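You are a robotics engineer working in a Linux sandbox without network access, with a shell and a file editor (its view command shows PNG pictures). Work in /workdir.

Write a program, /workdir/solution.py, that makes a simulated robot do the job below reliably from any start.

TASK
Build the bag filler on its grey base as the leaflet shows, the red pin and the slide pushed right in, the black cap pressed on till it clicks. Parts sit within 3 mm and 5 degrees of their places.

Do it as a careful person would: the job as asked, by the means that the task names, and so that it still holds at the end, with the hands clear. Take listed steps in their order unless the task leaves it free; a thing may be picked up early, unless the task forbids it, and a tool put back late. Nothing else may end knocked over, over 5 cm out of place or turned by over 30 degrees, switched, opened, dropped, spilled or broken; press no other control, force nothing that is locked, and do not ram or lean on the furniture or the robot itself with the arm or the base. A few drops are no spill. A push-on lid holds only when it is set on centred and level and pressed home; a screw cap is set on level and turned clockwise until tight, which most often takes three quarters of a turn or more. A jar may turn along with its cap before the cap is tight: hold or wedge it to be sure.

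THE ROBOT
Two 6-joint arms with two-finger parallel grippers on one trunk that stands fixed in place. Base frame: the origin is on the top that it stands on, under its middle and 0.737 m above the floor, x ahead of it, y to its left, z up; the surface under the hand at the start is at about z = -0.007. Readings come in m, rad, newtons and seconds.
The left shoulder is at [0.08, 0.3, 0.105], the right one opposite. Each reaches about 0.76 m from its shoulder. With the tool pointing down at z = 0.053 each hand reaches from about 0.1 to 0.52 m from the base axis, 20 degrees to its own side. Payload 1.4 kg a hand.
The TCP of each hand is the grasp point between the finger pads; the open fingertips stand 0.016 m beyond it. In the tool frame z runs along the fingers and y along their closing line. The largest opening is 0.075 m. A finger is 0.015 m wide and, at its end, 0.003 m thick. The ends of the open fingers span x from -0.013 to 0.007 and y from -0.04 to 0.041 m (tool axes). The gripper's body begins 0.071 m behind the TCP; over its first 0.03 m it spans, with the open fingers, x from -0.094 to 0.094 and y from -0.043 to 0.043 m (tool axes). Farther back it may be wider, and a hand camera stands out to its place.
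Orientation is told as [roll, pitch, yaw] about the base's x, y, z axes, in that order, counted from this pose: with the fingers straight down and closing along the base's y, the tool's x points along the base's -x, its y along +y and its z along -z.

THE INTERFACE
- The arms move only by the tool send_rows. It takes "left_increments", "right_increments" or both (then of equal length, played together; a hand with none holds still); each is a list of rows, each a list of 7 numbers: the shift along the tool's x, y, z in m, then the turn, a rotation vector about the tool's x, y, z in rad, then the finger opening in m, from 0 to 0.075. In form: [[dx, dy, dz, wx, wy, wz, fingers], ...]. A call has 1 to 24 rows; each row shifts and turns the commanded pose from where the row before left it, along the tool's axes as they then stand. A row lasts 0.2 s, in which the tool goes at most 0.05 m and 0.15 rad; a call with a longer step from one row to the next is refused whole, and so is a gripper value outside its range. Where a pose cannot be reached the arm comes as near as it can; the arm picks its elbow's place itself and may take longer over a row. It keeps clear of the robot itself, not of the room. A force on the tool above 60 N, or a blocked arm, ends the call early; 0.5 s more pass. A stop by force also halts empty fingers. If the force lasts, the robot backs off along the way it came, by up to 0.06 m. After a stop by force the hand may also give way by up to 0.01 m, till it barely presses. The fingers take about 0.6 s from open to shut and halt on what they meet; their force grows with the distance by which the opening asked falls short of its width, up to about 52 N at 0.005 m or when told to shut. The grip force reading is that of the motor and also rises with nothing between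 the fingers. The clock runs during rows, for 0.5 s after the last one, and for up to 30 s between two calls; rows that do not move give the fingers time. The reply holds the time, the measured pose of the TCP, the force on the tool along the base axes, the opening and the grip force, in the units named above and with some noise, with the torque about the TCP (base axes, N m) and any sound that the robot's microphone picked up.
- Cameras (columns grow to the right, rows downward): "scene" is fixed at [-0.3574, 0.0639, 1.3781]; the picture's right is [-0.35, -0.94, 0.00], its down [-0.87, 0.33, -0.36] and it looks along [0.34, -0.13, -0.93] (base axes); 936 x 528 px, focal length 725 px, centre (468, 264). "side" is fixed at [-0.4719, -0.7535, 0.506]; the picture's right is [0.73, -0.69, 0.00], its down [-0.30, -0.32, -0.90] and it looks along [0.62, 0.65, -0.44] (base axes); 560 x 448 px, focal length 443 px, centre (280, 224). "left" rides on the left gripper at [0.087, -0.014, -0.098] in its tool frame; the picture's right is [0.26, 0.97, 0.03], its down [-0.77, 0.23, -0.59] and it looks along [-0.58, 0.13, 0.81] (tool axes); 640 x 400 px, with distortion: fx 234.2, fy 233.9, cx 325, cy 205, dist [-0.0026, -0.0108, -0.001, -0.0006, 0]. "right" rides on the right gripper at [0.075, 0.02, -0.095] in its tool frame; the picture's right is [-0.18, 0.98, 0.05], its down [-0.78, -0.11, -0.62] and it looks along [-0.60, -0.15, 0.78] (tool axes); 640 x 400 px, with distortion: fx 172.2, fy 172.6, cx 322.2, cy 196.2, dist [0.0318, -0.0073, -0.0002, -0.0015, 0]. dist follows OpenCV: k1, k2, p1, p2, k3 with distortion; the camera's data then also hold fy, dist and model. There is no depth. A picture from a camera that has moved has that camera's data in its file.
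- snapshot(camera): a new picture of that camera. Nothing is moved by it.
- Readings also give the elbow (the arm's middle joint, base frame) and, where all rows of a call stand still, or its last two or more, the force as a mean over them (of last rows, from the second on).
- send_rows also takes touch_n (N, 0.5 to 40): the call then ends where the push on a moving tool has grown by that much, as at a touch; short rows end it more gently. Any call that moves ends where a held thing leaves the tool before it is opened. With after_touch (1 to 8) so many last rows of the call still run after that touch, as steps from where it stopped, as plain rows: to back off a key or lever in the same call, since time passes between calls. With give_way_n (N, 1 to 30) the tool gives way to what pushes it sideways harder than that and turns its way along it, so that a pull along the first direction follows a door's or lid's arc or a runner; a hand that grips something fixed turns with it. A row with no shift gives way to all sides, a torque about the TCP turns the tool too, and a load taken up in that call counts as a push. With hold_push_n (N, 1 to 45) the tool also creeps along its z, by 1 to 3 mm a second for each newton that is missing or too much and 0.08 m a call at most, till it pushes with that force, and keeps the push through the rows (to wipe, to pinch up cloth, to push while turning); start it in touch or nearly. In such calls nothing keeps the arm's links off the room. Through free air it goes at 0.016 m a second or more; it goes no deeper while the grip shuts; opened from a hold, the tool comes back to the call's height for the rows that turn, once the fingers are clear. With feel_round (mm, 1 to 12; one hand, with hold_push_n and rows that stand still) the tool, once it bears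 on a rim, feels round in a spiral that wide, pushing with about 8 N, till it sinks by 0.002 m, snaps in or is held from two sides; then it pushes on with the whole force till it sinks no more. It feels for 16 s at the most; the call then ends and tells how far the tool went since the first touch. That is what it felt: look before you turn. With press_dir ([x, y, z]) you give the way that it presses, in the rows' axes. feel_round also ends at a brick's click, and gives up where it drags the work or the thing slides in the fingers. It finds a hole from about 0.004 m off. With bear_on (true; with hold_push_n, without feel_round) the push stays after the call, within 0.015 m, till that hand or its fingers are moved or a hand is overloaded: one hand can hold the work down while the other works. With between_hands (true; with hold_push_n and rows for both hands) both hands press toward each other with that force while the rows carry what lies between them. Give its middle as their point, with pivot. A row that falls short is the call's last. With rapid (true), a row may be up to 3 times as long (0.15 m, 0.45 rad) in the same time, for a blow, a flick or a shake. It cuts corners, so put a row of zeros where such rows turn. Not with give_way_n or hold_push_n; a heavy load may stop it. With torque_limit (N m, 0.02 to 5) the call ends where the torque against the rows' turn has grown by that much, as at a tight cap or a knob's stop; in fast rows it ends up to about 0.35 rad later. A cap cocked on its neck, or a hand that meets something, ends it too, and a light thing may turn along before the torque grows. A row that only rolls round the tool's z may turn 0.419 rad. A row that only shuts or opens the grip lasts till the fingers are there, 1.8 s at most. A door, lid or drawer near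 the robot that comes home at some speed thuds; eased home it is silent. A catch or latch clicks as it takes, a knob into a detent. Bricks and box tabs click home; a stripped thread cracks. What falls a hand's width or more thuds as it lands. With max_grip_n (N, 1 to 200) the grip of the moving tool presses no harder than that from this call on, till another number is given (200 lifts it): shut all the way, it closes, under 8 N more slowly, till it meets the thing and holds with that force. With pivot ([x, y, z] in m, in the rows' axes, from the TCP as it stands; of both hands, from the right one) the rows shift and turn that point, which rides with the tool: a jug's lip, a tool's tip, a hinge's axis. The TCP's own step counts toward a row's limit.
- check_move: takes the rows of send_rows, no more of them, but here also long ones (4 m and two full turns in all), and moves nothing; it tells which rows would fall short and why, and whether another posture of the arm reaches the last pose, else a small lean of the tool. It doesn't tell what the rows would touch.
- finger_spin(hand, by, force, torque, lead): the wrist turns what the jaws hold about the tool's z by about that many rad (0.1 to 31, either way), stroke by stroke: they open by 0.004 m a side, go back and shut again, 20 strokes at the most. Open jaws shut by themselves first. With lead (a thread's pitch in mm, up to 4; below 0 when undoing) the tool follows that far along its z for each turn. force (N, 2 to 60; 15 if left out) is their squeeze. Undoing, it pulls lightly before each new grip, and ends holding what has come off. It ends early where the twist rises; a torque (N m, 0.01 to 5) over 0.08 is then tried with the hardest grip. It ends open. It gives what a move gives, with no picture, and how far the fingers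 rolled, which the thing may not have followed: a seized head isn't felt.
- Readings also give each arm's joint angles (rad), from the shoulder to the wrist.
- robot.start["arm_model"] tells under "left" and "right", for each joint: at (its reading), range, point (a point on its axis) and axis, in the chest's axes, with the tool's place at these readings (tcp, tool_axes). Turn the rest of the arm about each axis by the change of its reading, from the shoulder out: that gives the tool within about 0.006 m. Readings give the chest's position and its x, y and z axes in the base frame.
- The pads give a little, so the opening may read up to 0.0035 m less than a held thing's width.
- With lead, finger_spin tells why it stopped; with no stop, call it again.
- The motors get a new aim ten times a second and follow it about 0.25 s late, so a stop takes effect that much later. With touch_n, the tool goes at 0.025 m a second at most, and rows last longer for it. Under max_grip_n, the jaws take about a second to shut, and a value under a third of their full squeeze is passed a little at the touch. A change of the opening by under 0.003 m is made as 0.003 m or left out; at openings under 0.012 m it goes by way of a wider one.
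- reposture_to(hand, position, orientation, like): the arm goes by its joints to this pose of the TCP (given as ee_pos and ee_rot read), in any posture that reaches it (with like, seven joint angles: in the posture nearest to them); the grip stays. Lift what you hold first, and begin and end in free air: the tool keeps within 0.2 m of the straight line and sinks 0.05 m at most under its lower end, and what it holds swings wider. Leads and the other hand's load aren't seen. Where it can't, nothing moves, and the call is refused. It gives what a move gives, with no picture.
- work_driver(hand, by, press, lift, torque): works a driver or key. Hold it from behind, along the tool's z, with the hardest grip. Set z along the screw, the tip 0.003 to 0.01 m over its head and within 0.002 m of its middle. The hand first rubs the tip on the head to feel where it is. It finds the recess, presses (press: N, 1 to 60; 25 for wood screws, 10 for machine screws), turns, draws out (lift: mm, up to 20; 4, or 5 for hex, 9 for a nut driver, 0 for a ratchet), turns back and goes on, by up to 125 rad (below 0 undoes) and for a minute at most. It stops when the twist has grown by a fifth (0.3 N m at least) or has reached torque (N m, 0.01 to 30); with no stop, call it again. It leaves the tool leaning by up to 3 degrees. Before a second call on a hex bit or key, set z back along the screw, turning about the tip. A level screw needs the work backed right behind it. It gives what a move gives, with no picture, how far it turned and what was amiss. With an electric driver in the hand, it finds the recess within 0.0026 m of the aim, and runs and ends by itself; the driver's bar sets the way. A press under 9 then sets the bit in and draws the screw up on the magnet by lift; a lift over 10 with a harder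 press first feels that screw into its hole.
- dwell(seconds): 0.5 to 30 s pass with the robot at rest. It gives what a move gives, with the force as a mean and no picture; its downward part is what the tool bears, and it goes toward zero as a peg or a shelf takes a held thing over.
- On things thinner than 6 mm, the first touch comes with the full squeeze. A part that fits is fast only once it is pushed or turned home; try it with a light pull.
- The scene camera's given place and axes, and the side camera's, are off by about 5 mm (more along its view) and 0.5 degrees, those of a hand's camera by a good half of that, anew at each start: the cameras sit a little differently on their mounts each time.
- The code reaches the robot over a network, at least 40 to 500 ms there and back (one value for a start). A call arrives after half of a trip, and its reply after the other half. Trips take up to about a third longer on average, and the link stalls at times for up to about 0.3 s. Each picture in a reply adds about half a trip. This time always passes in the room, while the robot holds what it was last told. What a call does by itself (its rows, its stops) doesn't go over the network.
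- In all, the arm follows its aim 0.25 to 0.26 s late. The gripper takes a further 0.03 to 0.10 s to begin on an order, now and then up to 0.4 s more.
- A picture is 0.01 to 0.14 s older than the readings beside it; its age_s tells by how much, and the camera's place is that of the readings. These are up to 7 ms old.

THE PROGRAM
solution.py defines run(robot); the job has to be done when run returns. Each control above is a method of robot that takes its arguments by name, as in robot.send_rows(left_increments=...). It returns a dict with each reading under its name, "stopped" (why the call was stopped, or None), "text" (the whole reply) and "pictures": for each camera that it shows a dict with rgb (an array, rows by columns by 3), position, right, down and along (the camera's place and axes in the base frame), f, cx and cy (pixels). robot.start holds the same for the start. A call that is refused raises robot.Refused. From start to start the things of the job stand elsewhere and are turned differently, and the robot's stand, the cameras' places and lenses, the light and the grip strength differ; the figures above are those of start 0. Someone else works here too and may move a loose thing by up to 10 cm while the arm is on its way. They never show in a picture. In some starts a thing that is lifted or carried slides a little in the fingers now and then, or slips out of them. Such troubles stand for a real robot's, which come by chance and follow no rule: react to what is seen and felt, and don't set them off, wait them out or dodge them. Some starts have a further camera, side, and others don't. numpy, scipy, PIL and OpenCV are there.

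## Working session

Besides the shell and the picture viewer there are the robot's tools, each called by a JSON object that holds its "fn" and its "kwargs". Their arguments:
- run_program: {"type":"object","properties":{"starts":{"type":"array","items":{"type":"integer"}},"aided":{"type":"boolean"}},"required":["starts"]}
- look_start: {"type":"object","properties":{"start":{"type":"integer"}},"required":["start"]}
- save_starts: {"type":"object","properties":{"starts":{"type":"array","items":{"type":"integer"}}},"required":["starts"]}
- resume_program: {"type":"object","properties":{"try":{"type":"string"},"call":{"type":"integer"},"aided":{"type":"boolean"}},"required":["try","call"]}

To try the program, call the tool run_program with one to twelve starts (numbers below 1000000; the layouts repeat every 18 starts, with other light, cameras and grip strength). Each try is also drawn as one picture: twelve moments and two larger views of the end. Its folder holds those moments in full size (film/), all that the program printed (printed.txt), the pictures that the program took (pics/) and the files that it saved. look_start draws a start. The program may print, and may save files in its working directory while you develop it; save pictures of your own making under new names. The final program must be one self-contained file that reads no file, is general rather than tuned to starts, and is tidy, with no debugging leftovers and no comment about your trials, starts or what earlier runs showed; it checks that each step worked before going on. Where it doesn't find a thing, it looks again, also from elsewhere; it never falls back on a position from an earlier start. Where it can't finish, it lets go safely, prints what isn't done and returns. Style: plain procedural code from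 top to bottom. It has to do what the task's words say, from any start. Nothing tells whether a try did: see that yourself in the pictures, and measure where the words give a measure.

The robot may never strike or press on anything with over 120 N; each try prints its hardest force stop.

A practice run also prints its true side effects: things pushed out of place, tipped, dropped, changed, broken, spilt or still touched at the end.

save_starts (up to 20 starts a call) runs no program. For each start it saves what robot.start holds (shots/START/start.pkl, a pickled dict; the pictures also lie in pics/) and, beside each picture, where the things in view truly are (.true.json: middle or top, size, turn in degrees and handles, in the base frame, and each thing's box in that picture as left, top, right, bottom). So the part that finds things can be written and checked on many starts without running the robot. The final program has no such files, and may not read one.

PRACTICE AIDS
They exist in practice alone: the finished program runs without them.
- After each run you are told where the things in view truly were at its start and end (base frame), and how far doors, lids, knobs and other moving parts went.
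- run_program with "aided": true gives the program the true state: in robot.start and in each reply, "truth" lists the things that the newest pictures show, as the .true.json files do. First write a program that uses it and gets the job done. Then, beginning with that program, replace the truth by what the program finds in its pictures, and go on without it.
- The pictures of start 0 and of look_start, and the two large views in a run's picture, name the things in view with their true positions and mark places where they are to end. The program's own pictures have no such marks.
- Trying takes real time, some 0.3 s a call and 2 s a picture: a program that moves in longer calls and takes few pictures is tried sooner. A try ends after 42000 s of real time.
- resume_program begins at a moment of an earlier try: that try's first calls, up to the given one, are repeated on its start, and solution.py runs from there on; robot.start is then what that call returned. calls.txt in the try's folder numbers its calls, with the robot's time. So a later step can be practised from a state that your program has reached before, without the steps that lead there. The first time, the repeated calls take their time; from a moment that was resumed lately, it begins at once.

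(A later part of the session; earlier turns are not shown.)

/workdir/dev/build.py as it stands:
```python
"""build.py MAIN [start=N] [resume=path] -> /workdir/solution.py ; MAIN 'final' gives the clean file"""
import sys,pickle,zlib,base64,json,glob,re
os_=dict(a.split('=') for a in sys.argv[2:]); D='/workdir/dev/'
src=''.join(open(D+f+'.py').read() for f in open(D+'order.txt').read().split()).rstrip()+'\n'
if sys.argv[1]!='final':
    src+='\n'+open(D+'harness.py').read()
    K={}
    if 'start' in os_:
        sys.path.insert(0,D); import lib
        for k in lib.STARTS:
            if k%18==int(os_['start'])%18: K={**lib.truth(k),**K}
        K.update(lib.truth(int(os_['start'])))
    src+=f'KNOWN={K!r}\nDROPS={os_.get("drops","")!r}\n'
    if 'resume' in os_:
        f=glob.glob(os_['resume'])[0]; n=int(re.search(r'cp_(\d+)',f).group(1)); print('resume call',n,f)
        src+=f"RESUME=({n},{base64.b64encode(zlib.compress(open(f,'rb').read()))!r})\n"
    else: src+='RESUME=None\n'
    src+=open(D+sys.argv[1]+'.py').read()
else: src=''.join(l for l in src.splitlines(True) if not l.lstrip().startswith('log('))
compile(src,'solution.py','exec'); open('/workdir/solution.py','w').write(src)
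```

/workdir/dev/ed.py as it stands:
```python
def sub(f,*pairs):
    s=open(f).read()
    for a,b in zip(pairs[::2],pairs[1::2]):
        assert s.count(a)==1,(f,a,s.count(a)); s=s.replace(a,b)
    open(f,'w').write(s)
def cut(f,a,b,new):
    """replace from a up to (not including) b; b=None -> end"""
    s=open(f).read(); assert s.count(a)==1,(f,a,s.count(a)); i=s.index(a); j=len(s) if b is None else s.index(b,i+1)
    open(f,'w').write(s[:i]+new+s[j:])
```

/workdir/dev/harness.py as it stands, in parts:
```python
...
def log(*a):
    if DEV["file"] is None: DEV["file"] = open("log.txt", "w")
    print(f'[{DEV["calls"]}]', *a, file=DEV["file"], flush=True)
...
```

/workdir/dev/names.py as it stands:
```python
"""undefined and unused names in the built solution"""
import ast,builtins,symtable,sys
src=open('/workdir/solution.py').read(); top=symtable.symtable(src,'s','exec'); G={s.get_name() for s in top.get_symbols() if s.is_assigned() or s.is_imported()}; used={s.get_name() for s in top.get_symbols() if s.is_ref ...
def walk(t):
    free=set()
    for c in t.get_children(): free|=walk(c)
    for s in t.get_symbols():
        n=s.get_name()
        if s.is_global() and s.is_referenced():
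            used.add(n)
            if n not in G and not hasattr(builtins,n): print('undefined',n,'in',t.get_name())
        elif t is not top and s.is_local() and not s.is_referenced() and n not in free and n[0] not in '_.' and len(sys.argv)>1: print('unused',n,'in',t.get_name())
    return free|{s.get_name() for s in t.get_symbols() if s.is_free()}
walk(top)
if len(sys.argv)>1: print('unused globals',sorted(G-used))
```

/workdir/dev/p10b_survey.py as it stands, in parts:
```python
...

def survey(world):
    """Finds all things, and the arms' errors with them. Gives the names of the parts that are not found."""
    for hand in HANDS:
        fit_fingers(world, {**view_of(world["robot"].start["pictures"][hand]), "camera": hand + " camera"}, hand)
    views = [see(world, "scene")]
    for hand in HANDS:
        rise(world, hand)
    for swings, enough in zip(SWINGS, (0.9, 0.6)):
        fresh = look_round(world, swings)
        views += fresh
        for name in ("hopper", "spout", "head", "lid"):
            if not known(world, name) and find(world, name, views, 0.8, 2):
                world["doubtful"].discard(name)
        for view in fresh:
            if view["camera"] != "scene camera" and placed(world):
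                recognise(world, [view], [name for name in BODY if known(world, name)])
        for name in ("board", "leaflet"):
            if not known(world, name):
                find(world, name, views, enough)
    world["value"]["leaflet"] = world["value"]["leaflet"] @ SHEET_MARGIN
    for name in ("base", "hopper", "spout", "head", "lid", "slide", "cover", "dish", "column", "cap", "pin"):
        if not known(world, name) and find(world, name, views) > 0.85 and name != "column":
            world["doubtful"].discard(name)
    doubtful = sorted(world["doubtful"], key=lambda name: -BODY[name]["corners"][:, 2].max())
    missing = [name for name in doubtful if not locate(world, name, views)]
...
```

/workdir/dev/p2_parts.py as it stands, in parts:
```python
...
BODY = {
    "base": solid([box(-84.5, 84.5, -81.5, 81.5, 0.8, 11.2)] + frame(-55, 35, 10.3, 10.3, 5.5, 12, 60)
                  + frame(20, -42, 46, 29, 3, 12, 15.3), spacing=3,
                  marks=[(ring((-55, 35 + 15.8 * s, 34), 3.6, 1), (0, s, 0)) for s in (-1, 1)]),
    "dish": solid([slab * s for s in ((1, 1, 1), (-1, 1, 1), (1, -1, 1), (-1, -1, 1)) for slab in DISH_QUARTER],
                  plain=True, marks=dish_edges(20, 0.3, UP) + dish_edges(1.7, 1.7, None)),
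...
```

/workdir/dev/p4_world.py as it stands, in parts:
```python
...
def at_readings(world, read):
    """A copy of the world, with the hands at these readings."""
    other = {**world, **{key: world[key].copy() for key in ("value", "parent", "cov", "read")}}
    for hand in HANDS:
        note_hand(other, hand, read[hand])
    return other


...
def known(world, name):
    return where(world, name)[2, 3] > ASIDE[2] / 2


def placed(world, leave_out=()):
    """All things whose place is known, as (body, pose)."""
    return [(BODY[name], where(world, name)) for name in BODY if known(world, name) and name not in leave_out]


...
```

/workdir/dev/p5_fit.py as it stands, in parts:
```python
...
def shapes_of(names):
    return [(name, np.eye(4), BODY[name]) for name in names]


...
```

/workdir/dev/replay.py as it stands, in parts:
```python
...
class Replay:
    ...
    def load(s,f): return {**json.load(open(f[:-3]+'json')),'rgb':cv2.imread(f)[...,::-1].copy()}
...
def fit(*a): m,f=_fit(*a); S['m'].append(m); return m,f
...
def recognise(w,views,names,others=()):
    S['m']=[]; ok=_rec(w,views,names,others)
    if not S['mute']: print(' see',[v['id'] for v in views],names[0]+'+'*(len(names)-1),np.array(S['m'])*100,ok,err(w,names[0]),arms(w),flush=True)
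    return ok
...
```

```bash
cd /workdir/dev; cat > t.py <<'E'
import pickle,glob,numpy as np
np.set_printoptions(linewidth=250, formatter={'float': lambda x: f'{x:.1f}'})
R={k:[] for k in ('h0','hb','n0','nb')}; ts=[]
for f in sorted(glob.glob('/tmp/cal/*.out')):
    out,ref=pickle.load(open(f,'rb')); n=max(k[1] for k in out)+1
    sc=lambda o:np.maximum(o[0]-0.45,0).sum()
    e=lambda o:(max(np.abs(o[2][i]-ref[i]).max() for i in (0,1)) if ref else np.nan)
    row=f.split('/')[-1][:-4].replace('start','')
    bad=False
    for head,k in ((1,'h'),(0,'n')):
        O=[out[head,i] for i in range(n)]; b=max(O,key=sc); ts+=[o[3] for o in O]
        R[k+'0'].append((O[0][1],e(O[0]))); R[k+'b'].append((b[1],e(b)))
        S=np.array([sc(o) for o in O])
        row+=f"\n    {k} best {(b[0]*100).astype(int)} z {b[1]:.1f} e {e(b):.1f} | loss {((S.max()-S)*100).astype(int)} z {np.array([o[1] for o in O])} e {np.array([e(o) for o in O])}"
        bad|=np.ptp(S)>0.1 or abs(b[1])>5 or e(b)>1.5
    if bad: print(row)
for k,v in R.items(): v=np.array(v); print(k,np.nanmean(v,0),np.nanstd(v,0),np.nanmax(np.abs(v),0))
print(np.mean(ts))
E
python3 t.py
```

```text
036_48
    h best [81 82 80 75 80  0] z -1.9 e 1.0 | loss [ 0  0  0  1 31  0] z [-2.0 -2.1 -1.9 -2.1 -3.1 -2.0] e [1.1 1.0 1.0 1.3 1.2 1.1]
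    n best [80 82 80 75 81  0] z -2.7 e 1.1 | loss [1 1 1 0 0 1] z [-2.7 -3.1 -3.0 -2.8 -2.7 -2.7] e [1.1 1.1 1.4 1.4 1.1 1.1]
036_49
    h best [73 73 76 76 78  0] z -4.6 e 1.1 | loss [1 0 1 1 1 1] z [-5.5 -4.6 -4.3 -4.2 -4.4 -5.5] e [1.3 1.1 1.0 1.1 1.2 1.3]
    n best [62 73 78 76 79  0] z -4.2 e 1.4 | loss [16 18 14  2  0 16] z [-5.9 -3.9 -3.6 -4.1 -4.2 -5.9] e [1.8 1.2 1.1 1.3 1.4 1.8]
036_50
    h best [80 76 88 72 87  0] z -2.0 e 0.6 | loss [11 19 13  0  0 11] z [-2.8 -3.9 -2.4 -2.0 -2.2 -2.8] e [1.0 1.2 0.7 0.6 0.6 1.0]
    n best [70 76 88 72 87  0] z -2.4 e 1.2 | loss [0 1 0 0 1 0] z [-2.9 -2.2 -2.2 -2.4 -2.6 -2.9] e [0.8 0.6 0.6 1.2 0.6 0.8]
039_207
    h best [83 83 84  0 81  0] z -0.2 e 1.0 | loss [ 0 41 16  0  0  0] z [-0.2 -2.5 -1.5 -0.8 -0.8 -0.2] e [1.0 1.5 0.9 1.0 1.0 1.0]
    n best [80 83 85  0 81  0] z -1.2 e 0.9 | loss [ 0 11  0  1  1  0] z [-0.7 -1.6 -1.2 -0.9 -0.9 -0.7] e [1.0 1.0 0.9 1.0 1.0 1.0]
039_211
    h best [71 73 77  0 78  0] z -4.0 e 1.1 | loss [19  0  1  2  2 19] z [-7.3 -4.0 -3.7 -4.1 -4.1 -7.3] e [1.2 1.1 1.1 1.2 1.2 1.2]
    n best [66 72 80  0 77  0] z -5.4 e 1.2 | loss [0 1 0 1 1 0] z [-5.4 -5.0 -4.8 -5.1 -5.1 -5.4] e [1.2 1.1 1.0 1.2 1.2 1.2]
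039_214
    h best [71 74 71 74 68  0] z -4.1 e 0.7 | loss [21  2  1  0 20 21] z [-0.8 -3.6 -3.3 -4.1 -4.2 -0.8] e [1.5 0.7 0.7 0.7 1.4 1.5]
    n best [70 74 69 74 68  0] z -4.7 e 0.7 | loss [0 0 3 6 2 0] z [-4.3 -4.7 -3.5 -5.4 -3.8 -4.3] e [0.7 0.7 0.6 0.9 0.6 0.7]
039_216
    h best [82 80 83 69 71 68] z 0.6 e 0.5 | loss [2 6 3 0 0 8] z [0.8 0.0 0.7 0.6 0.6 0.6] e [0.5 0.4 0.4 0.4 0.5 0.4]
    n best [ 0 80 80 70 76 67] z -1.8 e 0.5 | loss [ 1  1  5  0 13 13] z [-2.6 -2.6 -3.3 -1.8 -2.1 -3.1] e [0.6 0.6 0.7 0.5 0.6 0.9]
041_209
    h best [73 75 79 72 77  0] z -5.2 e 0.9 | loss [ 0  0 13  5 20  0] z [-5.2 -5.2 -5.8 -6.0 -4.8 -5.2] e [1.1 0.9 1.3 0.8 0.7 1.1]
    n best [70 75 76 71 77  0] z -6.1 e 1.6 | loss [0 0 4 7 3 0] z [-6.1 -5.7 -6.3 -6.5 -7.1 -6.1] e [1.6 1.7 1.4 1.1 1.5 1.6]
041_213
    h best [78 85 80 77 80  0] z -0.6 e 0.8 | loss [ 0  0  0  0 30  0] z [-0.5 -0.4 -0.6 -1.0 -2.5 -0.5] e [0.8 0.8 0.8 0.8 0.8 0.8]
    n best [78 84 80 77 81  0] z -2.8 e 1.1 | loss [1 3 0 1 0 1] z [-3.0 -2.9 -3.3 -2.9 -2.8 -3.0] e [1.0 0.8 0.9 0.8 1.1 1.0]
041_217
    h best [83 76 83  0 81  0] z -4.1 e 0.8 | loss [ 0  2  0 29 29  0] z [-4.1 -2.5 -2.1 -0.9 -0.9 -4.1] e [0.8 0.6 0.6 0.7 0.7 0.8]
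    n best [82 77 82  0 79  0] z -2.8 e 0.6 | loss [ 2  1  0 15 15  2] z [-2.8 -3.6 -2.8 -1.9 -1.9 -2.8] e [0.6 0.7 0.6 0.7 0.7 0.6]
041_218
    h best [73 84 78 82 75  0] z -3.4 e 1.1 | loss [20 30  0  0  4 20] z [-2.8 -2.8 -3.2 -3.4 -4.3 -2.8] e [3.0 0.9 1.1 1.1 0.9 3.0]
    n best [66 84 80 82 75  0] z -3.9 e 1.1 | loss [11 14  0  0  8 11] z [-4.7 -3.9 -3.8 -3.9 -4.9 -4.7] e [0.9 1.0 1.2 1.1 0.9 0.9]
041_219
    h best [79 84 84 80 79  0] z -3.1 e 0.5 | loss [3 4 0 8 0 3] z [-3.4 -3.4 -3.1 -4.2 -3.8 -3.4] e [0.5 0.5 0.5 0.7 0.6 0.5]
    n best [68 84 83 81 80  0] z -5.3 e 0.7 | loss [1 4 0 0 3 1] z [-6.0 -4.9 -4.6 -5.3 -5.3 -6.0] e [0.6 0.6 0.6 0.7 0.4 0.6]
041_220
    h best [82 77 81  0 77  0] z -4.5 e 1.3 | loss [0 0 0 0 0 0] z [-3.8 -4.5 -4.1 -3.9 -3.9 -3.8] e [1.5 1.3 1.4 1.5 1.5 1.5]
    n best [82 77 81  0 76  0] z -5.1 e 1.3 | loss [0 0 0 0 0 0] z [-5.0 -5.8 -5.1 -5.2 -5.2 -5.0] e [1.3 1.2 1.3 1.3 1.3 1.3]
043_226
    h best [79 82 80  0 77  0] z -1.5 e 1.5 | loss [8 0 0 0 0 8] z [-2.4 -1.8 -1.5 -1.5 -1.5 -2.4] e [1.6 1.6 1.5 1.6 1.6 1.6]
    n best [78 82 81  0 76  0] z -3.5 e 1.5 | loss [0 0 0 0 0 0] z [-3.4 -3.3 -4.3 -3.5 -3.5 -3.4] e [1.5 1.4 1.4 1.5 1.5 1.5]
043_227
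    h best [74 80 75 80 70  0] z -5.7 e 1.0 | loss [19  4  4  3  0 19] z [-6.1 -5.8 -3.6 -4.4 -5.7 -6.1] e [0.9 0.9 1.0 0.9 1.0 0.9]
    n best [72 79 68 80 71  0] z -7.5 e 1.1 | loss [10  0  0  9  0 10] z [-5.6 -7.5 -5.4 -3.0 -7.2 -5.6] e [1.1 1.1 1.2 0.9 1.0 1.1]
043_229
    h best [77 75 81 83 83  0] z -3.0 e 0.6 | loss [17 11 46  0  1 17] z [-4.6 -4.9 -4.7 -3.0 -3.0 -4.6] e [0.9 0.7 1.4 0.6 0.5 0.9]
    n best [72 75 82 83 82  0] z -3.7 e 0.6 | loss [ 1 20  0  0  0  1] z [-3.9 -4.2 -3.7 -3.5 -3.4 -3.9] e [0.6 0.9 0.6 0.6 0.6 0.6]
043_230
    h best [77 82 84 84 83  0] z -1.6 e 0.8 | loss [ 1 15  1  0  0  1] z [-1.8 -2.8 -1.2 -1.6 -1.4 -1.8] e [1.1 1.3 0.8 0.8 0.8 1.1]
    n best [73 82 84 84 83  0] z -2.0 e 0.8 | loss [0 1 1 0 0 0] z [-2.1 -2.2 -1.5 -2.0 -1.7 -2.1] e [0.8 0.9 0.8 0.8 0.8 0.8]
044_235
    h best [72 70 73  0 69  0] z -3.3 e 1.6 | loss [ 0 10  0 23 23  0] z [-1.5 -5.5 -3.3 -1.5 -1.5 -1.5] e [0.9 1.7 1.6 0.9 0.9 0.9]
    n best [72 70 73  0 69  0] z -4.2 e 1.7 | loss [ 0  0  0 22 22  0] z [-5.5 -5.9 -4.2 -4.9 -4.9 -5.5] e [1.7 1.7 1.7 1.6 1.6 1.7]
044_245
    h best [68 73 71 73 73  0] z -5.0 e 1.2 | loss [0 2 1 0 0 0] z [-4.3 -4.1 -3.2 -3.6 -5.0 -4.3] e [1.0 1.2 1.3 1.2 1.2 1.0]
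    n best [ 0 74 71 73 74  0] z -5.9 e 1.1 | loss [0 0 0 1 1 0] z [-6.4 -6.4 -5.9 -6.0 -6.3 -6.4] e [1.4 1.4 1.1 1.4 1.4 1.4]
044_249
    h best [82 84 81 77 80  0] z -0.9 e 0.7 | loss [ 0  0 12  2 32  0] z [-0.7 -0.9 -1.3 -1.5 -2.1 -0.7] e [0.6 0.7 1.0 0.9 1.0 0.6]
    n best [82 84 81 78 82  0] z -2.2 e 1.1 | loss [2 3 0 3 0 2] z [-1.8 -2.2 -2.5 -2.8 -2.2 -1.8] e [1.0 0.9 1.1 0.9 1.1 1.0]
045_301
    h best [76 73 72 11 81  0] z -3.9 e nan | loss [71  2  0 52 52 71] z [-7.9 -3.9 -3.9 -5.4 -5.4 -7.9] e [nan nan nan nan nan nan]
    n best [ 0 73 82  0 81  0] z -3.2 e nan | loss [ 0  0  0 15 15  0] z [-3.4 -3.4 -3.2 -4.3 -4.3 -3.4] e [nan nan nan nan nan nan]
046_301
    h best [77 73 71  0 81  0] z -4.6 e 1.3 | loss [ 5  0 46 14 14  5] z [-6.4 -4.6 -9.2 -4.0 -4.0 -6.4] e [1.9 1.3 1.8 2.4 2.4 1.9]
    n best [ 0 73 82  0 80  0] z -3.5 e 1.4 | loss [ 0  0 42 19 19  0] z [-3.5 -3.5 -5.6 -4.6 -4.6 -3.5] e [1.4 1.4 1.3 2.3 2.3 1.4]
046_309
    h best [79 82 82 80 76  0] z -3.9 e 0.7 | loss [ 2  0 45  1  0  2] z [-3.5 -3.3 -3.5 -3.8 -3.9 -3.5] e [0.7 0.4 1.0 0.6 0.7 0.7]
    n best [68 81 80 80 75  0] z -5.0 e 0.5 | loss [0 5 5 5 5 0] z [-5.0 -5.0 -5.1 -5.1 -5.8 -5.0] e [0.5 0.7 0.6 0.5 0.8 0.5]
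046_310
    h best [78 71 76  0 73  0] z -4.3 e 1.3 | loss [1 0 0 0 0 1] z [-4.3 -4.8 -4.3 -4.4 -4.4 -4.3] e [1.4 1.3 1.3 1.4 1.4 1.4]
    n best [77 71 77  0 72  0] z -5.6 e 1.2 | loss [1 0 0 0 0 1] z [-5.6 -6.1 -5.7 -5.6 -5.6 -5.6] e [1.2 1.2 1.2 1.2 1.2 1.2]
046_311
    h best [76 79 80 78 77 72] z -1.5 e 0.6 | loss [ 0  1  0  1 27 27] z [-1.5 -1.5 -1.5 -1.8 -1.3 -1.4] e [0.6 0.6 0.6 0.7 0.7 0.7]
    n best [ 0 78 81 77 79 73] z -1.5 e 0.7 | loss [ 1  1  0  1 28 29] z [-1.8 -1.8 -1.5 -2.0 -1.6 -1.7] e [0.7 0.7 0.7 0.7 0.9 0.8]
046_313
    h best [82 78 84  0 80  0] z -2.9 e 1.0 | loss [ 0 18  0 17 17  0] z [-2.7 -3.1 -2.9 -4.5 -4.5 -2.7] e [1.0 0.9 1.0 1.0 1.0 1.0]
    n best [82 78 84  0 80  0] z -3.5 e 1.0 | loss [1 5 0 0 0 1] z [-3.3 -3.4 -3.5 -3.5 -3.5 -3.3] e [1.0 0.9 1.0 1.0 1.0 1.0]
046_316
    h best [77 83 81  0 80  0] z -3.5 e 1.7 | loss [ 1 18  0  1  1  1] z [-2.9 -4.3 -3.5 -3.5 -3.5 -2.9] e [1.8 1.7 1.7 1.7 1.7 1.8]
    n best [80 83 81  0 79  0] z -4.4 e 1.6 | loss [0 0 0 0 0 0] z [-4.5 -4.5 -4.8 -4.4 -4.4 -4.5] e [1.6 1.6 1.5 1.6 1.6 1.6]
h0 [-2.7 1.0] [1.9 0.5] [7.9 3.0]
hb [-2.6 0.9] [1.6 0.3] [5.7 1.7]
n0 [-3.5 1.0] [1.5 0.4] [6.4 1.8]
nb [-3.4 1.0] [1.4 0.4] [7.5 1.7]
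0.8341382836516669
```

```bash
cd /workdir/dev; cat > t.py <<'E'
from ed import *
sub('p10b_survey.py','''        for view in fresh:
            if view["camera"] != "scene camera" and placed(world):
                recognise(world, [view], [name for name in BODY if known(world, name)])
''','''        find_arm_errors(world, [view for view in fresh if view["camera"] != "scene camera"])
''','''def survey(world):''','''def find_arm_errors(world, views):
    """Fits the known things to the hands' pictures. The first fit is the least sure, so each is tried as the first."""
    shapes, results = shapes_of([name for name in BODY if known(world, name)]), [(0.0, world)]
    for first in range(len(views)):
        score, fitted = 0.0, world
        for view in views[first:] + views[:first]:
            match, after = fit(at_readings(fitted, view["read"]), view, shapes)
            if match > 0.5:
                score, fitted = score + match - 0.45, after
        results.append((score, fitted))
    log("arm errors", np.array([result[0] for result in results]) * 100)
    world.update(at_readings(max(results, key=lambda result: result[0])[1], world["read"]))


def survey(world):''')
E
python3 t.py; export OMP_NUM_THREADS=1 OPENBLAS_NUM_THREADS=1; python3 replay.py 045_start301 2>&1 | cut -c1-150 | sed -n 7,24p; python3 build.py m6; python3 names.py; rm -rf /tmp/cal/*.pkl
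```

```text
arm errors [0.0 49.3 121.1 123.5 71.0 71.0 49.3]
find board 1.76 [4.1 -1.0 -3.1] [-0.1 0.1 0.3 2.8 2.2 2.0] [-0.0 -0.0 -0.2 -1.3 0.7 0.8] table -6.1
find leaflet 2.78  [-0.7 -0.2 0.2 3.2 2.7 1.0] [-0.1 -0.0 -0.1 -1.5 1.0 0.4] table -5.2
arm errors [0.0 109.8 110.1 111.0 109.5]
find base 1.20 [0.1 0.4 -1.2] [-0.5 0.2 0.2 3.0 2.7 1.4] [-0.2 -0.6 -0.2 -0.5 1.7 0.2] table -4.6
find slide 1.35 [2.6 -1.6 -1.2] [-0.6 0.2 0.2 3.0 2.7 1.4] [-0.2 -0.6 -0.2 -0.5 1.7 0.2] table -4.3
find cover 1.08 [1.1 1.2 -1.2] [-0.6 0.2 0.2 3.0 2.7 1.4] [-0.2 -0.6 -0.2 -0.5 1.7 0.2] table -4.2
find dish 1.38 [-0.3 -1.6 -1.6] [-0.6 0.2 0.2 3.0 2.7 1.5] [-0.2 -0.6 -0.2 -0.5 1.7 0.3] table -4.5
find column 1.14 [0.3 1.9 -1.5] [-0.6 0.2 0.2 3.0 2.7 1.5] [-0.2 -0.6 -0.2 -0.5 1.7 0.3] table -4.4
find cap 0.90 [-1.1 -0.4 -1.5] [-0.6 0.2 0.2 3.0 2.7 1.5] [-0.2 -0.6 -0.2 -0.5 1.7 0.3] table -4.5
find pin 0.90 [-1.7 0.1 -0.5] [-0.6 0.2 0.2 3.0 2.7 1.5] [-0.2 -0.6 -0.2 -0.5 1.7 0.3] table -4.5
 see ['033_l'] board [58.5 58.5] True [-1.1 0.1 -1.9] [-0.6 0.2 0.2 3.0 2.7 1.5] [-0.2 -0.6 -0.2 -0.5 1.7 0.3] table -4.6
 see ['033_l'] column [67.6 69.0] True [1.0 1.3 -2.1] [-0.5 0.2 0.3 3.0 2.6 1.7] [-0.2 -0.6 -0.2 -0.5 1.7 0.3] table -4.6
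 see ['035_l'] base [64.9 65.0 65.0] True [-0.3 0.2 -1.2] [-0.5 0.2 0.2 3.0 2.5 1.8] [-0.2 -0.6 -0.2 -0.5 1.7 0.3] table -4.6
 see ['039_l'] base [67.0 67.7 67.8] True [-0.2 0.0 -1.2] [-0.5 0.2 0.3 2.9 2.5 1.8] [-0.2 -0.6 -0.2 -0.5 1.7 0.3] table -4.6
 see ['042_l'] base [61.6 67.2 66.1] True [-1.8 -0.4 -1.2] [-0.5 0.2 0.3 2.9 2.4 1.9] [-0.2 -0.6 -0.2 -0.5 1.7 0.3] table -4.6
 see ['046_l'] base [64.6 64.1 65.2] True [-1.0 0.1 -1.2] [-0.5 0.2 0.3 2.9 2.4 1.9] [-0.2 -0.6 -0.2 -0.5 1.7 0.3] table -4.6
[]
undefined lead in state
```

{"fn": "run_program", "kwargs": {"starts": [305,243,317,319,321,322,323,333,324], "aided": true}}

```text
start 305: the program ran to its end; ended at 1349 s after 557 calls; force stops 0; side effects: none; picture: runs/048_start305/film.png
truly, at the start (base frame, m): filler base middle [0.32, 0.232, 0.024], turned -85.0 degrees; spill dish middle [0.13, 0.15, 0.004], turned 82.0 degrees; filler column middle [0.365, 0.39, 0.086], turned -146.0 degrees; red locking pin middle [0.256, 0.557, 0.018], turned -88.0 degrees; filler head middle [0.418, 0.594, 0.032], turned 101.0 degrees; bag spout middle [0.358, -0.031, 0.021], turned 23.0 degrees; portion slide middle [0.127, -0.011, 0.015], turned 140.0 degrees; slide cover middle [0.464, 0.232, 0.005], turned 15.0 degrees; cracker hopper middle [0.545, -0.065, 0.036], turned 164.0 degrees; hopper lid middle [0.455, 0.096, 0.008], turned -106.0 degrees; column cap middle [0.145, 0.41, 0.001], turned 69.0 degrees; jaw cover middle [0.341, -0.3, -0.001], turned 1.0 degrees; insulating bar middle [0.343, -0.214, 0.0], turned -7.0 degrees; black arm grip middle [0.511, -0.254, 0.002], turned -63.0 degrees; brass terminal nut middle [0.33, -0.407, 0.0], turned -78.0 degrees; filler parts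 board middle [0.357, 0.491, 0.009], turned -88.0 degrees
truly, at the end (base frame, m): filler base middle [0.3, 0.149, 0.024], turned -87.0 degrees; spill dish middle [0.26, 0.125, 0.016], turned 93.0 degrees; filler column middle [0.332, 0.205, 0.09], turned 93.0 degrees; red locking pin middle [0.326, 0.205, 0.027], turned -86.0 degrees; filler head middle [0.306, 0.157, 0.123], turned -87.0 degrees; bag spout middle [0.26, 0.126, 0.091], turned 72.0 degrees; portion slide middle [0.343, 0.13, 0.143], turned -87.0 degrees; slide cover middle [0.335, 0.129, 0.155], turned -87.0 degrees; cracker hopper middle [0.335, 0.127, 0.192], turned -164.0 degrees; hopper lid middle [0.336, 0.126, 0.241], turned -146.0 degrees; column cap middle [0.332, 0.204, 0.173], turned -62.0 degrees
the bag filler is built

start 243: the program ran to its end; ended at 1265 s after 618 calls; force stops 0; side effects: none; picture: runs/048_start243/film.png
truly, at the start (base frame, m): filler base middle [0.245, 0.31, 0.023], turned -91.0 degrees; spill dish middle [0.191, 0.123, 0.003], turned -74.0 degrees; filler column middle [0.312, 0.617, 0.085], turned -105.0 degrees; red locking pin middle [0.166, 0.627, 0.017], turned -95.0 degrees; filler head middle [0.289, 0.447, 0.033], turned 72.0 degrees; bag spout middle [0.075, 0.124, 0.02], turned 120.0 degrees; portion slide middle [0.174, 0.016, 0.014], turned -90.0 degrees; slide cover middle [0.381, 0.373, 0.004], turned -179.0 degrees; cracker hopper middle [0.405, -0.044, 0.035], turned -154.0 degrees; hopper lid middle [0.372, 0.16, 0.007], turned 68.0 degrees; column cap middle [0.068, 0.511, 0.0], turned -91.0 degrees; black arm grip middle [0.402, -0.205, 0.001], turned -91.0 degrees; filler leaflet middle [0.537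, 0.387, 0.125], turned -88.0 degrees; heating element middle [0.387, -0.423, 0.015], turned -98.0 degrees; element board middle [0.387, -0.423, 0.005], turned -98.0 degrees; brass terminal nut middle [0.268, -0.265, -0.001], turned -134.0 degrees
truly, at the end (base frame, m): filler base middle [0.247, 0.311, 0.023], turned -92.0 degrees; spill dish middle [0.205, 0.291, 0.015], turned 88.0 degrees; filler column middle [0.284, 0.364, 0.089], turned -92.0 degrees; red locking pin middle [0.278, 0.365, 0.026], turned -94.0 degrees; filler head middle [0.254, 0.318, 0.121], turned -92.0 degrees; bag spout middle [0.204, 0.293, 0.089], turned 173.0 degrees; portion slide middle [0.287, 0.287, 0.142], turned -92.0 degrees; slide cover middle [0.28, 0.288, 0.154], turned 88.0 degrees; cracker hopper middle [0.279, 0.287, 0.191], turned -109.0 degrees; hopper lid middle [0.279, 0.286, 0.24], turned 52.0 degrees; column cap middle [0.283, 0.363, 0.172], turned 163.0 degrees
the lid has slipped out of the fingers
the lid has slipped out of the fingers
the bag filler is built

start 317: the program ran to its end; ended at 1075 s after 515 calls; force stops 0; side effects: none; picture: runs/048_start317/film.png
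truly, at the start (base frame, m): filler base middle [0.291, -0.073, 0.022], turned 86.0 degrees; spill dish middle [0.445, -0.011, 0.002], turned -96.0 degrees; filler column middle [0.106, 0.136, 0.006], turned 125.0 degrees; red locking pin middle [0.236, 0.289, 0.016], turned -91.0 degrees; filler head middle [0.479, 0.421, 0.021], turned -109.0 degrees; bag spout middle [0.433, -0.311, 0.019], turned -109.0 degrees; portion slide middle [0.258, -0.374, 0.013], turned -98.0 degrees; slide cover middle [0.155, -0.203, 0.003], turned -107.0 degrees; cracker hopper middle [0.575, -0.302, 0.034], turned -92.0 degrees; hopper lid middle [0.44, -0.194, 0.006], turned -75.0 degrees; column cap middle [0.059, 0.167, -0.001], turned -150.0 degrees; filler parts board middle [0.335, 0.218, 0.007], turned -91.0 degrees; insulating bar middle [0.329, -0.51, -0.002], turned 2.0 degrees; black arm grip middle [0.539, -0.552, 0.001], turned -126.0 degrees; jaw cover middle [0.351, -0.592, -0.003], turned 13.0 degrees; filler leaflet middle [0.615, 0.023, 0.125], turned -90.0 degrees
truly, at the end (base frame, m): filler base middle [0.29, -0.073, 0.022], turned 85.0 degrees; spill dish middle [0.334, -0.056, 0.014], turned -95.0 degrees; filler column middle [0.251, -0.124, 0.088], turned -95.0 degrees; red locking pin middle [0.257, -0.126, 0.026], turned 74.0 degrees; filler head middle [0.283, -0.08, 0.121], turned 85.0 degrees; bag spout middle [0.333, -0.057, 0.089], turned -113.0 degrees; portion slide middle [0.251, -0.048, 0.141], turned 85.0 degrees; slide cover middle [0.257, -0.049, 0.153], turned -95.0 degrees; cracker hopper middle [0.256, -0.048, 0.19], turned -41.0 degrees; hopper lid middle [0.257, -0.047, 0.239], turned -34.0 degrees; column cap middle [0.252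, -0.123, 0.171], turned 178.0 degrees
the bag filler is built

start 319: the program ran to its end; ended at 1063 s after 495 calls; force stops 0; side effects: none; picture: runs/048_start319/film.png
truly, at the start (base frame, m): filler base middle [0.335, 0.063, 0.027], turned -99.0 degrees; spill dish middle [0.175, 0.0, 0.007], turned -167.0 degrees; filler column middle [0.521, 0.19, 0.089], turned 78.0 degrees; red locking pin middle [0.316, 0.369, 0.021], turned -96.0 degrees; filler head middle [0.456, 0.507, 0.026], turned -159.0 degrees; bag spout middle [0.111, 0.087, 0.024], turned 155.0 degrees; portion slide middle [0.228, -0.16, 0.018], turned -170.0 degrees; slide cover middle [0.47, 0.022, 0.008], turned 65.0 degrees; cracker hopper middle [0.387, -0.236, 0.039], turned 92.0 degrees; hopper lid middle [0.373, -0.097, 0.011], turned -100.0 degrees; column cap middle [0.196, 0.222, 0.004], turned -77.0 degrees; filler parts board middle [0.407, 0.289, 0.012], turned -96.0 degrees; insulating bar middle [0.277, -0.377, 0.003], turned -6.0 degrees; black arm grip middle [0.436, -0.506, 0.006], turned -115.0 degrees; jaw cover middle [0.252, -0.456, 0.003], turned -9.0 degrees; brass terminal nut middle [0.136, -0.486, 0.004], turned -90.0 degrees
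truly, at the end (base frame, m): filler base middle [0.335, 0.063, 0.027], turned -99.0 degrees; spill dish middle [0.289, 0.05, 0.019], turned 81.0 degrees; filler column middle [0.378, 0.111, 0.093], turned 81.0 degrees; red locking pin middle [0.372, 0.113, 0.031], turned -102.0 degrees; filler head middle [0.343, 0.07, 0.126], turned -99.0 degrees; bag spout middle [0.291, 0.05, 0.094], turned -141.0 degrees; portion slide middle [0.372, 0.035, 0.147], turned -100.0 degrees; slide cover middle [0.365, 0.035, 0.159], turned -99.0 degrees; cracker hopper middle [0.364, 0.034, 0.196], turned 126.0 degrees; hopper lid middle [0.364, 0.032, 0.245], turned -78.0 degrees; column cap middle [0.378, 0.11, 0.176], turned -101.0 degrees
the bag filler is built

start 321: the program ran to its end; ended at 1695 s after 657 calls; force stops 0; side effects: none; picture: runs/048_start321/film.png
truly, at the start (base frame, m): filler base middle [0.304, 0.033, 0.025], turned -173.0 degrees; spill dish middle [0.46, 0.066, 0.005], turned -84.0 degrees; filler column middle [0.558, 0.34, 0.079], turned -141.0 degrees; red locking pin middle [0.165, 0.334, 0.019], turned -74.0 degrees; filler head middle [0.271, 0.296, 0.035], turned -88.0 degrees; bag spout middle [0.34, -0.089, 0.022], turned 28.0 degrees; portion slide middle [0.332, -0.286, 0.016], turned -173.0 degrees; slide cover middle [0.157, -0.129, 0.006], turned -168.0 degrees; cracker hopper middle [0.585, -0.199, 0.037], turned -168.0 degrees; hopper lid middle [0.467, -0.097, 0.009], turned -77.0 degrees; column cap middle [0.089, 0.14, 0.002], turned -2.0 degrees; insulating bar middle [0.373, -0.394, 0.001], turned 41.0 degrees; filler parts board middle [0.279, 0.293, 0.01], turned -74.0 degrees; black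 arm grip middle [0.556, -0.372, 0.004], turned -40.0 degrees; jaw cover middle [0.411, -0.479, 0.0], turned 12.0 degrees; brass terminal nut middle [0.453, -0.547, 0.002], turned -119.0 degrees
truly, at the end (base frame, m): filler base middle [0.304, 0.033, 0.025], turned -173.0 degrees; spill dish middle [0.279, 0.071, 0.017], turned 7.0 degrees; filler column middle [0.362, 0.005, 0.091], turned -173.0 degrees; red locking pin middle [0.363, 0.011, 0.029], turned 176.0 degrees; filler head middle [0.313, 0.027, 0.124], turned -173.0 degrees; bag spout middle [0.279, 0.071, 0.092], turned 6.0 degrees; portion slide middle [0.288, -0.011, 0.144], turned -173.0 degrees; slide cover middle [0.287, -0.004, 0.156], turned -173.0 degrees; cracker hopper middle [0.286, -0.004, 0.193], turned -118.0 degrees; hopper lid middle [0.286, -0.004, 0.242], turned -54.0 degrees; column cap middle [0.361, 0.005, 0.174], turned -70.0 degrees
the bag filler is built

start 322: the program ran to its end; ended at 1175 s after 555 calls; force stops 0; side effects: none; picture: runs/048_start322/film.png
truly, at the start (base frame, m): filler base middle [0.328, 0.112, 0.026], turned -100.0 degrees; spill dish middle [0.161, 0.004, 0.006], turned 35.0 degrees; filler column middle [0.384, 0.537, 0.08], turned -139.0 degrees; red locking pin middle [0.316, 0.431, 0.02], turned -94.0 degrees; filler head middle [0.393, 0.345, 0.036], turned -100.0 degrees; bag spout middle [0.28, -0.079, 0.023], turned 8.0 degrees; portion slide middle [0.283, -0.199, 0.017], turned 3.0 degrees; slide cover middle [0.471, 0.05, 0.007], turned -38.0 degrees; cracker hopper middle [0.499, -0.245, 0.038], turned -24.0 degrees; hopper lid middle [0.439, -0.105, 0.01], turned -87.0 degrees; column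 cap middle [0.17, 0.247, 0.003], turned -33.0 degrees; filler parts board middle [0.41, 0.354, 0.011], turned -94.0 degrees; black arm grip middle [0.429, -0.39, 0.005], turned -112.0 degrees; insulating bar middle [0.279, -0.32, 0.002], turned -36.0 degrees; jaw cover middle [0.286, -0.422, 0.002], turned -15.0 degrees; brass terminal nut middle [0.301, -0.516, 0.003], turned -58.0 degrees
truly, at the end (base frame, m): filler base middle [0.287, 0.151, 0.026], turned -100.0 degrees; spill dish middle [0.241, 0.138, 0.018], turned 80.0 degrees; filler column middle [0.331, 0.198, 0.092], turned -100.0 degrees; red locking pin middle [0.325, 0.199, 0.03], turned -97.0 degrees; filler head middle [0.295, 0.158, 0.125], turned -100.0 degrees; bag spout middle [0.242, 0.139, 0.093], turned 57.0 degrees; portion slide middle [0.324, 0.123, 0.145], turned -100.0 degrees; slide cover middle [0.317, 0.124, 0.157], turned -100.0 degrees; cracker hopper middle [0.317, 0.124, 0.194], turned 41.0 degrees; hopper lid middle [0.316, 0.124, 0.243], turned -82.0 degrees; column cap middle [0.33, 0.198, 0.175], turned -27.0 degrees
the bag filler is built

start 323: the program ran to its end; ended at 1314 s after 573 calls; force stops 0; side effects: none; picture: runs/048_start323/film.png
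truly, at the start (base frame, m): filler base middle [0.32, 0.232, 0.024], turned -85.0 degrees; spill dish middle [0.13, 0.15, 0.004], turned 82.0 degrees; filler column middle [0.365, 0.39, 0.086], turned -146.0 degrees; red locking pin middle [0.256, 0.557, 0.018], turned -88.0 degrees; filler head middle [0.416, 0.594, 0.032], turned 101.0 degrees; bag spout middle [0.358, -0.031, 0.021], turned 23.0 degrees; portion slide middle [0.127, -0.011, 0.015], turned 140.0 degrees; slide cover middle [0.464, 0.232, 0.005], turned 15.0 degrees; cracker hopper middle [0.545, -0.065, 0.036], turned 164.0 degrees; hopper lid middle [0.455, 0.096, 0.008], turned -106.0 degrees; column cap middle [0.145, 0.41, 0.001], turned 69.0 degrees; jaw cover middle [0.341, -0.3, -0.001], turned 1.0 degrees; insulating bar middle [0.343, -0.214, 0.0], turned -7.0 degrees; black arm grip middle [0.511, -0.254, 0.002], turned -63.0 degrees; brass terminal nut middle [0.33, -0.407, 0.0], turned -78.0 degrees; brass terminal nut middle [0.234, -0.379, 0.0], turned -123.0 degrees
truly, at the end (base frame, m): filler base middle [0.321, 0.232, 0.024], turned -86.0 degrees; spill dish middle [0.281, 0.209, 0.016], turned 93.0 degrees; filler column middle [0.352, 0.289, 0.09], turned 94.0 degrees; red locking pin middle [0.347, 0.288, 0.027], turned -82.0 degrees; filler head middle [0.328, 0.241, 0.122], turned -86.0 degrees; bag spout middle [0.282, 0.208, 0.09], turned 72.0 degrees; portion slide middle [0.364, 0.214, 0.143], turned -86.0 degrees; slide cover middle [0.357, 0.214, 0.155], turned -86.0 degrees; cracker hopper middle [0.358, 0.212, 0.192], turned -176.0 degrees; hopper lid middle [0.358, 0.211, 0.241], turned -131.0 degrees; column cap middle [0.352, 0.288, 0.173], turned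 -45.0 degrees
the bag filler is built

start 333: the program ran to its end; ended at 1327 s after 542 calls; force stops 0; side effects: none; picture: runs/048_start333/film.png
truly, at the start (base frame, m): filler base middle [0.245, 0.31, 0.023], turned -91.0 degrees; spill dish middle [0.191, 0.123, 0.003], turned -74.0 degrees; filler column middle [0.312, 0.617, 0.085], turned -105.0 degrees; red locking pin middle [0.166, 0.627, 0.017], turned -95.0 degrees; filler head middle [0.289, 0.447, 0.033], turned 72.0 degrees; bag spout middle [0.075, 0.124, 0.02], turned 120.0 degrees; portion slide middle [0.174, 0.016, 0.014], turned -90.0 degrees; slide cover middle [0.381, 0.373, 0.004], turned -179.0 degrees; cracker hopper middle [0.405, -0.044, 0.035], turned -154.0 degrees; hopper lid middle [0.372, 0.16, 0.007], turned 68.0 degrees; column cap middle [0.068, 0.511, 0.0], turned -91.0 degrees; black arm grip middle [0.402, -0.205, 0.001], turned -91.0 degrees; filler leaflet middle [0.537, 0.387, 0.125], turned -88.0 degrees; heating element middle [0.387, -0.423, 0.015], turned -98.0 degrees; element board middle [0.387, -0.423, 0.005], turned -98.0 degrees; brass terminal nut middle [0.268, -0.265, -0.001], turned -134.0 degrees
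truly, at the end (base frame, m): filler base middle [0.245, 0.31, 0.023], turned -91.0 degrees; spill dish middle [0.203, 0.291, 0.015], turned 90.0 degrees; filler column middle [0.28, 0.364, 0.089], turned -91.0 degrees; red locking pin middle [0.274, 0.365, 0.026], turned -94.0 degrees; filler head middle [0.252, 0.318, 0.121], turned -91.0 degrees; bag spout middle [0.203, 0.291, 0.089], turned -166.0 degrees; portion slide middle [0.286, 0.288, 0.142], turned -91.0 degrees; slide cover middle [0.279, 0.289, 0.154], turned 89.0 degrees; cracker hopper middle [0.278, 0.288, 0.191], turned -110.0 degrees; hopper lid middle [0.278, 0.288, 0.24], turned 68.0 degrees; column cap middle [0.28, 0.364, 0.172], turned 164.0 degrees
the bag filler is built

start 324: the program ran to its end; ended at 1354 s after 523 calls; force stops 0; side effects: none; picture: runs/048_start324/film.png
truly, at the start (base frame, m): filler base middle [0.242, -0.124, 0.023], turned 76.0 degrees; spill dish middle [0.046, -0.147, 0.003], turned 15.0 degrees; filler column middle [0.049, 0.138, 0.077], turned -128.0 degrees; red locking pin middle [0.223, 0.253, 0.017], turned -96.0 degrees; filler head middle [0.339, 0.193, 0.033], turned 24.0 degrees; bag spout middle [-0.031, -0.45, 0.02], turned -32.0 degrees; portion slide middle [0.215, -0.292, 0.014], turned -145.0 degrees; slide cover middle [0.392, -0.024, 0.004], turned 1.0 degrees; cracker hopper middle [0.276, -0.45, 0.035], turned -26.0 degrees; hopper lid middle [0.335, -0.289, 0.007], turned -90.0 degrees; column cap middle [0.194, 0.131, 0.008], turned 12.0 degrees; filler parts board middle [0.313, 0.173, 0.008], turned -96.0 degrees; filler leaflet middle [0.541, -0.133, 0.126], turned -95.0 degrees; insulating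 bar middle [0.206, -0.556, -0.001], turned -3.0 degrees; black arm grip middle [0.372, -0.63, 0.001], turned -97.0 degrees; jaw cover middle [0.187, -0.627, -0.002], turned -6.0 degrees
truly, at the end (base frame, m): filler base middle [0.242, -0.124, 0.023], turned 76.0 degrees; spill dish middle [0.288, -0.114, 0.015], turned 76.0 degrees; filler column middle [0.195, -0.168, 0.089], turned 76.0 degrees; filler head middle [0.233, -0.13, 0.122], turned 76.0 degrees; bag spout middle [0.287, -0.115, 0.09], turned 134.0 degrees; portion slide middle [0.207, -0.092, 0.142], turned 76.0 degrees; slide cover middle [0.213, -0.095, 0.154], turned 76.0 degrees; cracker hopper middle [0.213, -0.093, 0.191], turned 62.0 degrees; hopper lid middle [0.215, -0.092, 0.24], turned -44.0 degrees; column cap middle [0.195, -0.167, 0.172], turned 28.0 degrees
the bag filler is built
```

```bash
cd /workdir/dev; python3 judge.py '048*' 2>&1 | cut -c1-200; for f in ../runs/048*/log.txt; do echo $f $(grep -c "other arm" $f) reach $(grep -c "out of reach" $f) setdown $(grep -c "set down" $f) unsteady $(grep -c unsteady $f) notseen $(grep -c "NOT SEEN" $f); done; grep "cost\|set down\|unsteady\|checkpoint\|out of reach\|not brought\|won't" ../runs/048_start321/log.txt | cut -c1-150
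```

```text
048_start243 618 calls OK dis1.7 col0.9 pin0.8 hea1.3 cap2.4 spo2.3 sli1.1 cov1.1 hop1.9 lid1.2
048_start305 557 calls OK dis2.1 col0.9 pin1.1 hea0.5 cap2.2 spo1.6 sli1.2 cov1.4 hop2.5 lid1.6
048_start317 515 calls OK dis1.0 col1.1 pin1.5 hea0.3 cap2.4 spo2.2 sli0.8 cov1.4 hop1.9 lid1.6
048_start319 495 calls OK dis1.5 col1.0 pin1.0 hea0.3 cap2.2 spo1.4 sli1.2 cov2.3 hop1.9 lid2.1
048_start321 657 calls OK dis1.3 col0.9 pin1.0 hea0.5 cap2.2 spo1.4 sli0.9 cov1.4 hop1.6 lid0.7
048_start322 555 calls OK dis1.4 col1.2 pin1.4 hea0.8 cap2.2 spo1.1 sli0.9 cov1.5 hop1.0 lid1.2
048_start323 573 calls OK dis0.7 col0.5 pin1.2 hea1.3 cap2.2 spo1.2 sli0.8 cov1.1 hop2.7 lid1.2
048_start324 523 calls OK dis1.0 col1.0 pin0.5 hea0.5 cap2.2 spo1.4 sli1.8 cov1.2 hop2.5 lid2.3
048_start333 542 calls OK dis0.6 col1.1 pin1.7 hea1.4 cap2.0 spo1.3 sli0.5 cov0.8 hop1.9 lid0.7
../runs/048_start243/log.txt 0 reach 0 setdown 2 unsteady 0 notseen 1
../runs/048_start305/log.txt 0 reach 0 setdown 3 unsteady 0 notseen 0
../runs/048_start317/log.txt 0 reach 0 setdown 1 unsteady 0 notseen 1
../runs/048_start319/log.txt 0 reach 0 setdown 1 unsteady 0 notseen 0
../runs/048_start321/log.txt 16 reach 16 setdown 3 unsteady 0 notseen 8
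../runs/048_start322/log.txt 0 reach 0 setdown 3 unsteady 1 notseen 1
../runs/048_start323/log.txt 0 reach 0 setdown 3 unsteady 0 notseen 0
../runs/048_start324/log.txt 0 reach 0 setdown 2 unsteady 0 notseen 6
../runs/048_start333/log.txt 9 reach 9 setdown 2 unsteady 0 notseen 2
[40] == checkpoint dish 330s
[43] dish left cost 1.1 spots 0 [2.1 0.0 22.9] [0.1 0.0 -1.0] [0.0 1.0 0.0]
[72] == checkpoint column 398s
[77] column left cost 2.7 spots 0 [84.8 0.0 109.1] [0.6 0.0 -0.8] [0.0 1.0 0.0]
[144] == checkpoint pin 594s
[148] pin right cost 9.1 spots 1 [-0.0 27.0 11.0] [0.0 1.0 -0.0] [0.0 -0.0 -1.0]
[157]     send_rows {} right hand out of reach, approached as far as the arm can: row 2 (row 2: the arm would meet the other arm; short by 0.009 m and
[158]     send_rows {} right hand out of reach, approached as far as the arm can: row 1 (row 1: the arm would meet the other arm; short by 0.009 m and
[159]     send_rows {} right hand out of reach, approached as far as the arm can: row 1 (row 1: the arm would meet the other arm; short by 0.009 m and
[160]     send_rows {} right hand out of reach, approached as far as the arm can: row 1 (row 1: the arm would meet the other arm; short by 0.009 m and
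[167] pin right cost 12.1 spots 1 [-0.0 27.0 11.0] [0.0 1.0 -0.0] [0.0 -0.0 -1.0]
[174]     send_rows {} right hand out of reach, approached as far as the arm can: row 3 (row 3: the arm would meet the other arm; short by 0.01 m and 
[175]     send_rows {} right hand out of reach, approached as far as the arm can: row 1 (row 1: the arm would meet the other arm; short by 0.008 m and
[176]     send_rows {} right hand out of reach, approached as far as the arm can: row 1 (row 1: the arm would meet the other arm; short by 0.008 m and
[177]     send_rows {} right hand out of reach, approached as far as the arm can: row 1 (row 1: the arm would meet the other arm; short by 0.008 m and
[184] pin right cost 14.8 spots 1 [-0.0 27.0 11.0] [0.0 1.0 -0.0] [0.0 -0.0 -1.0]
[191]     send_rows {} right hand out of reach, approached as far as the arm can: row 2 (row 2: the arm would meet the other arm; short by 0.006 m and
[192]     send_rows {} right hand out of reach, approached as far as the arm can: row 1 (row 1: the arm would meet the other arm; short by 0.008 m and
[193]     send_rows {} right hand out of reach, approached as far as the arm can: row 1 (row 1: the arm would meet the other arm; short by 0.008 m and
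[194]     send_rows {} right hand out of reach, approached as far as the arm can: row 1 (row 1: the arm would meet the other arm; short by 0.008 m and
[201] head left cost 4.9 spots 1 [-13.6 46.5 58.7] [-0.0 0.3 -1.0] [-1.0 -0.0 0.0]
[212] set down
[230] pin right cost 13.1 spots 0 [-5.8 -0.0 12.7] [0.0 1.0 -0.3] [1.0 0.0 0.0]
[239]     send_rows {} right hand out of reach, approached as far as the arm can: row 3 (row 3: the arm would meet the other arm; short by 0.008 m and
[240]     send_rows {} right hand out of reach, approached as far as the arm can: row 1 (row 1: the arm would meet the other arm; short by 0.008 m and
[241]     send_rows {} right hand out of reach, approached as far as the arm can: row 1 (row 1: the arm would meet the other arm; short by 0.007 m and
[242]     send_rows {} right hand out of reach, approached as far as the arm can: row 1 (row 1: the arm would meet the other arm; short by 0.008 m and
[250] pin right cost 15.0 spots 1 [3.0 0.0 11.0] [0.0 1.0 -0.0] [-1.0 -0.0 -0.0]
[264] set down
[279] pin right cost 3.2 spots 0 [-5.9 -0.0 10.2] [-0.0 1.0 0.1] [1.0 0.0 0.0]
[313] grip won't do False
[313] set down
[327] pin right cost 11.0 spots 0 [-3.0 -0.0 11.0] [0.0 1.0 -0.0] [1.0 0.0 0.0]
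[370] == checkpoint head 1311s
[373] head left cost 1.4 spots 0 [-6.4 46.5 60.1] [-0.0 0.4 -0.9] [-1.0 -0.0 0.0]
[406] == checkpoint cap 1425s
[410] cap right cost 2.0 spots 0 [6.4 -0.0 18.2] [-0.5 -0.0 -0.8] [0.0 -1.0 0.0]
[447] == checkpoint spout 1533s
[451] spout right cost 3.8 spots 0 [24.4 -0.0 47.0] [-0.5 -0.0 -0.8] [0.0 -1.0 0.0]
[479] == checkpoint slide 1622s
[482] slide right cost 2.3 spots 0 [21.2 -51.0 33.3] [-0.6 -0.0 -0.8] [0.0 -1.0 0.0]
[538] == checkpoint cover 1759s
[541] cover left cost 1.3 spots 0 [7.1 -0.0 24.0] [-0.1 0.4 -0.9] [-0.9 -0.3 0.0]
[572] == checkpoint hopper 1833s
[578] hopper right cost 3.4 spots 0 [48.9 46.6 66.2] [-0.0 0.6 -0.8] [-1.0 -0.0 0.0]
[611] == checkpoint lid 1922s
[615] lid right cost 2.0 spots 0 [14.1 0.0 24.9] [0.6 0.0 -0.8] [0.0 1.0 0.0]
[657] == checkpoint end 2022s
```

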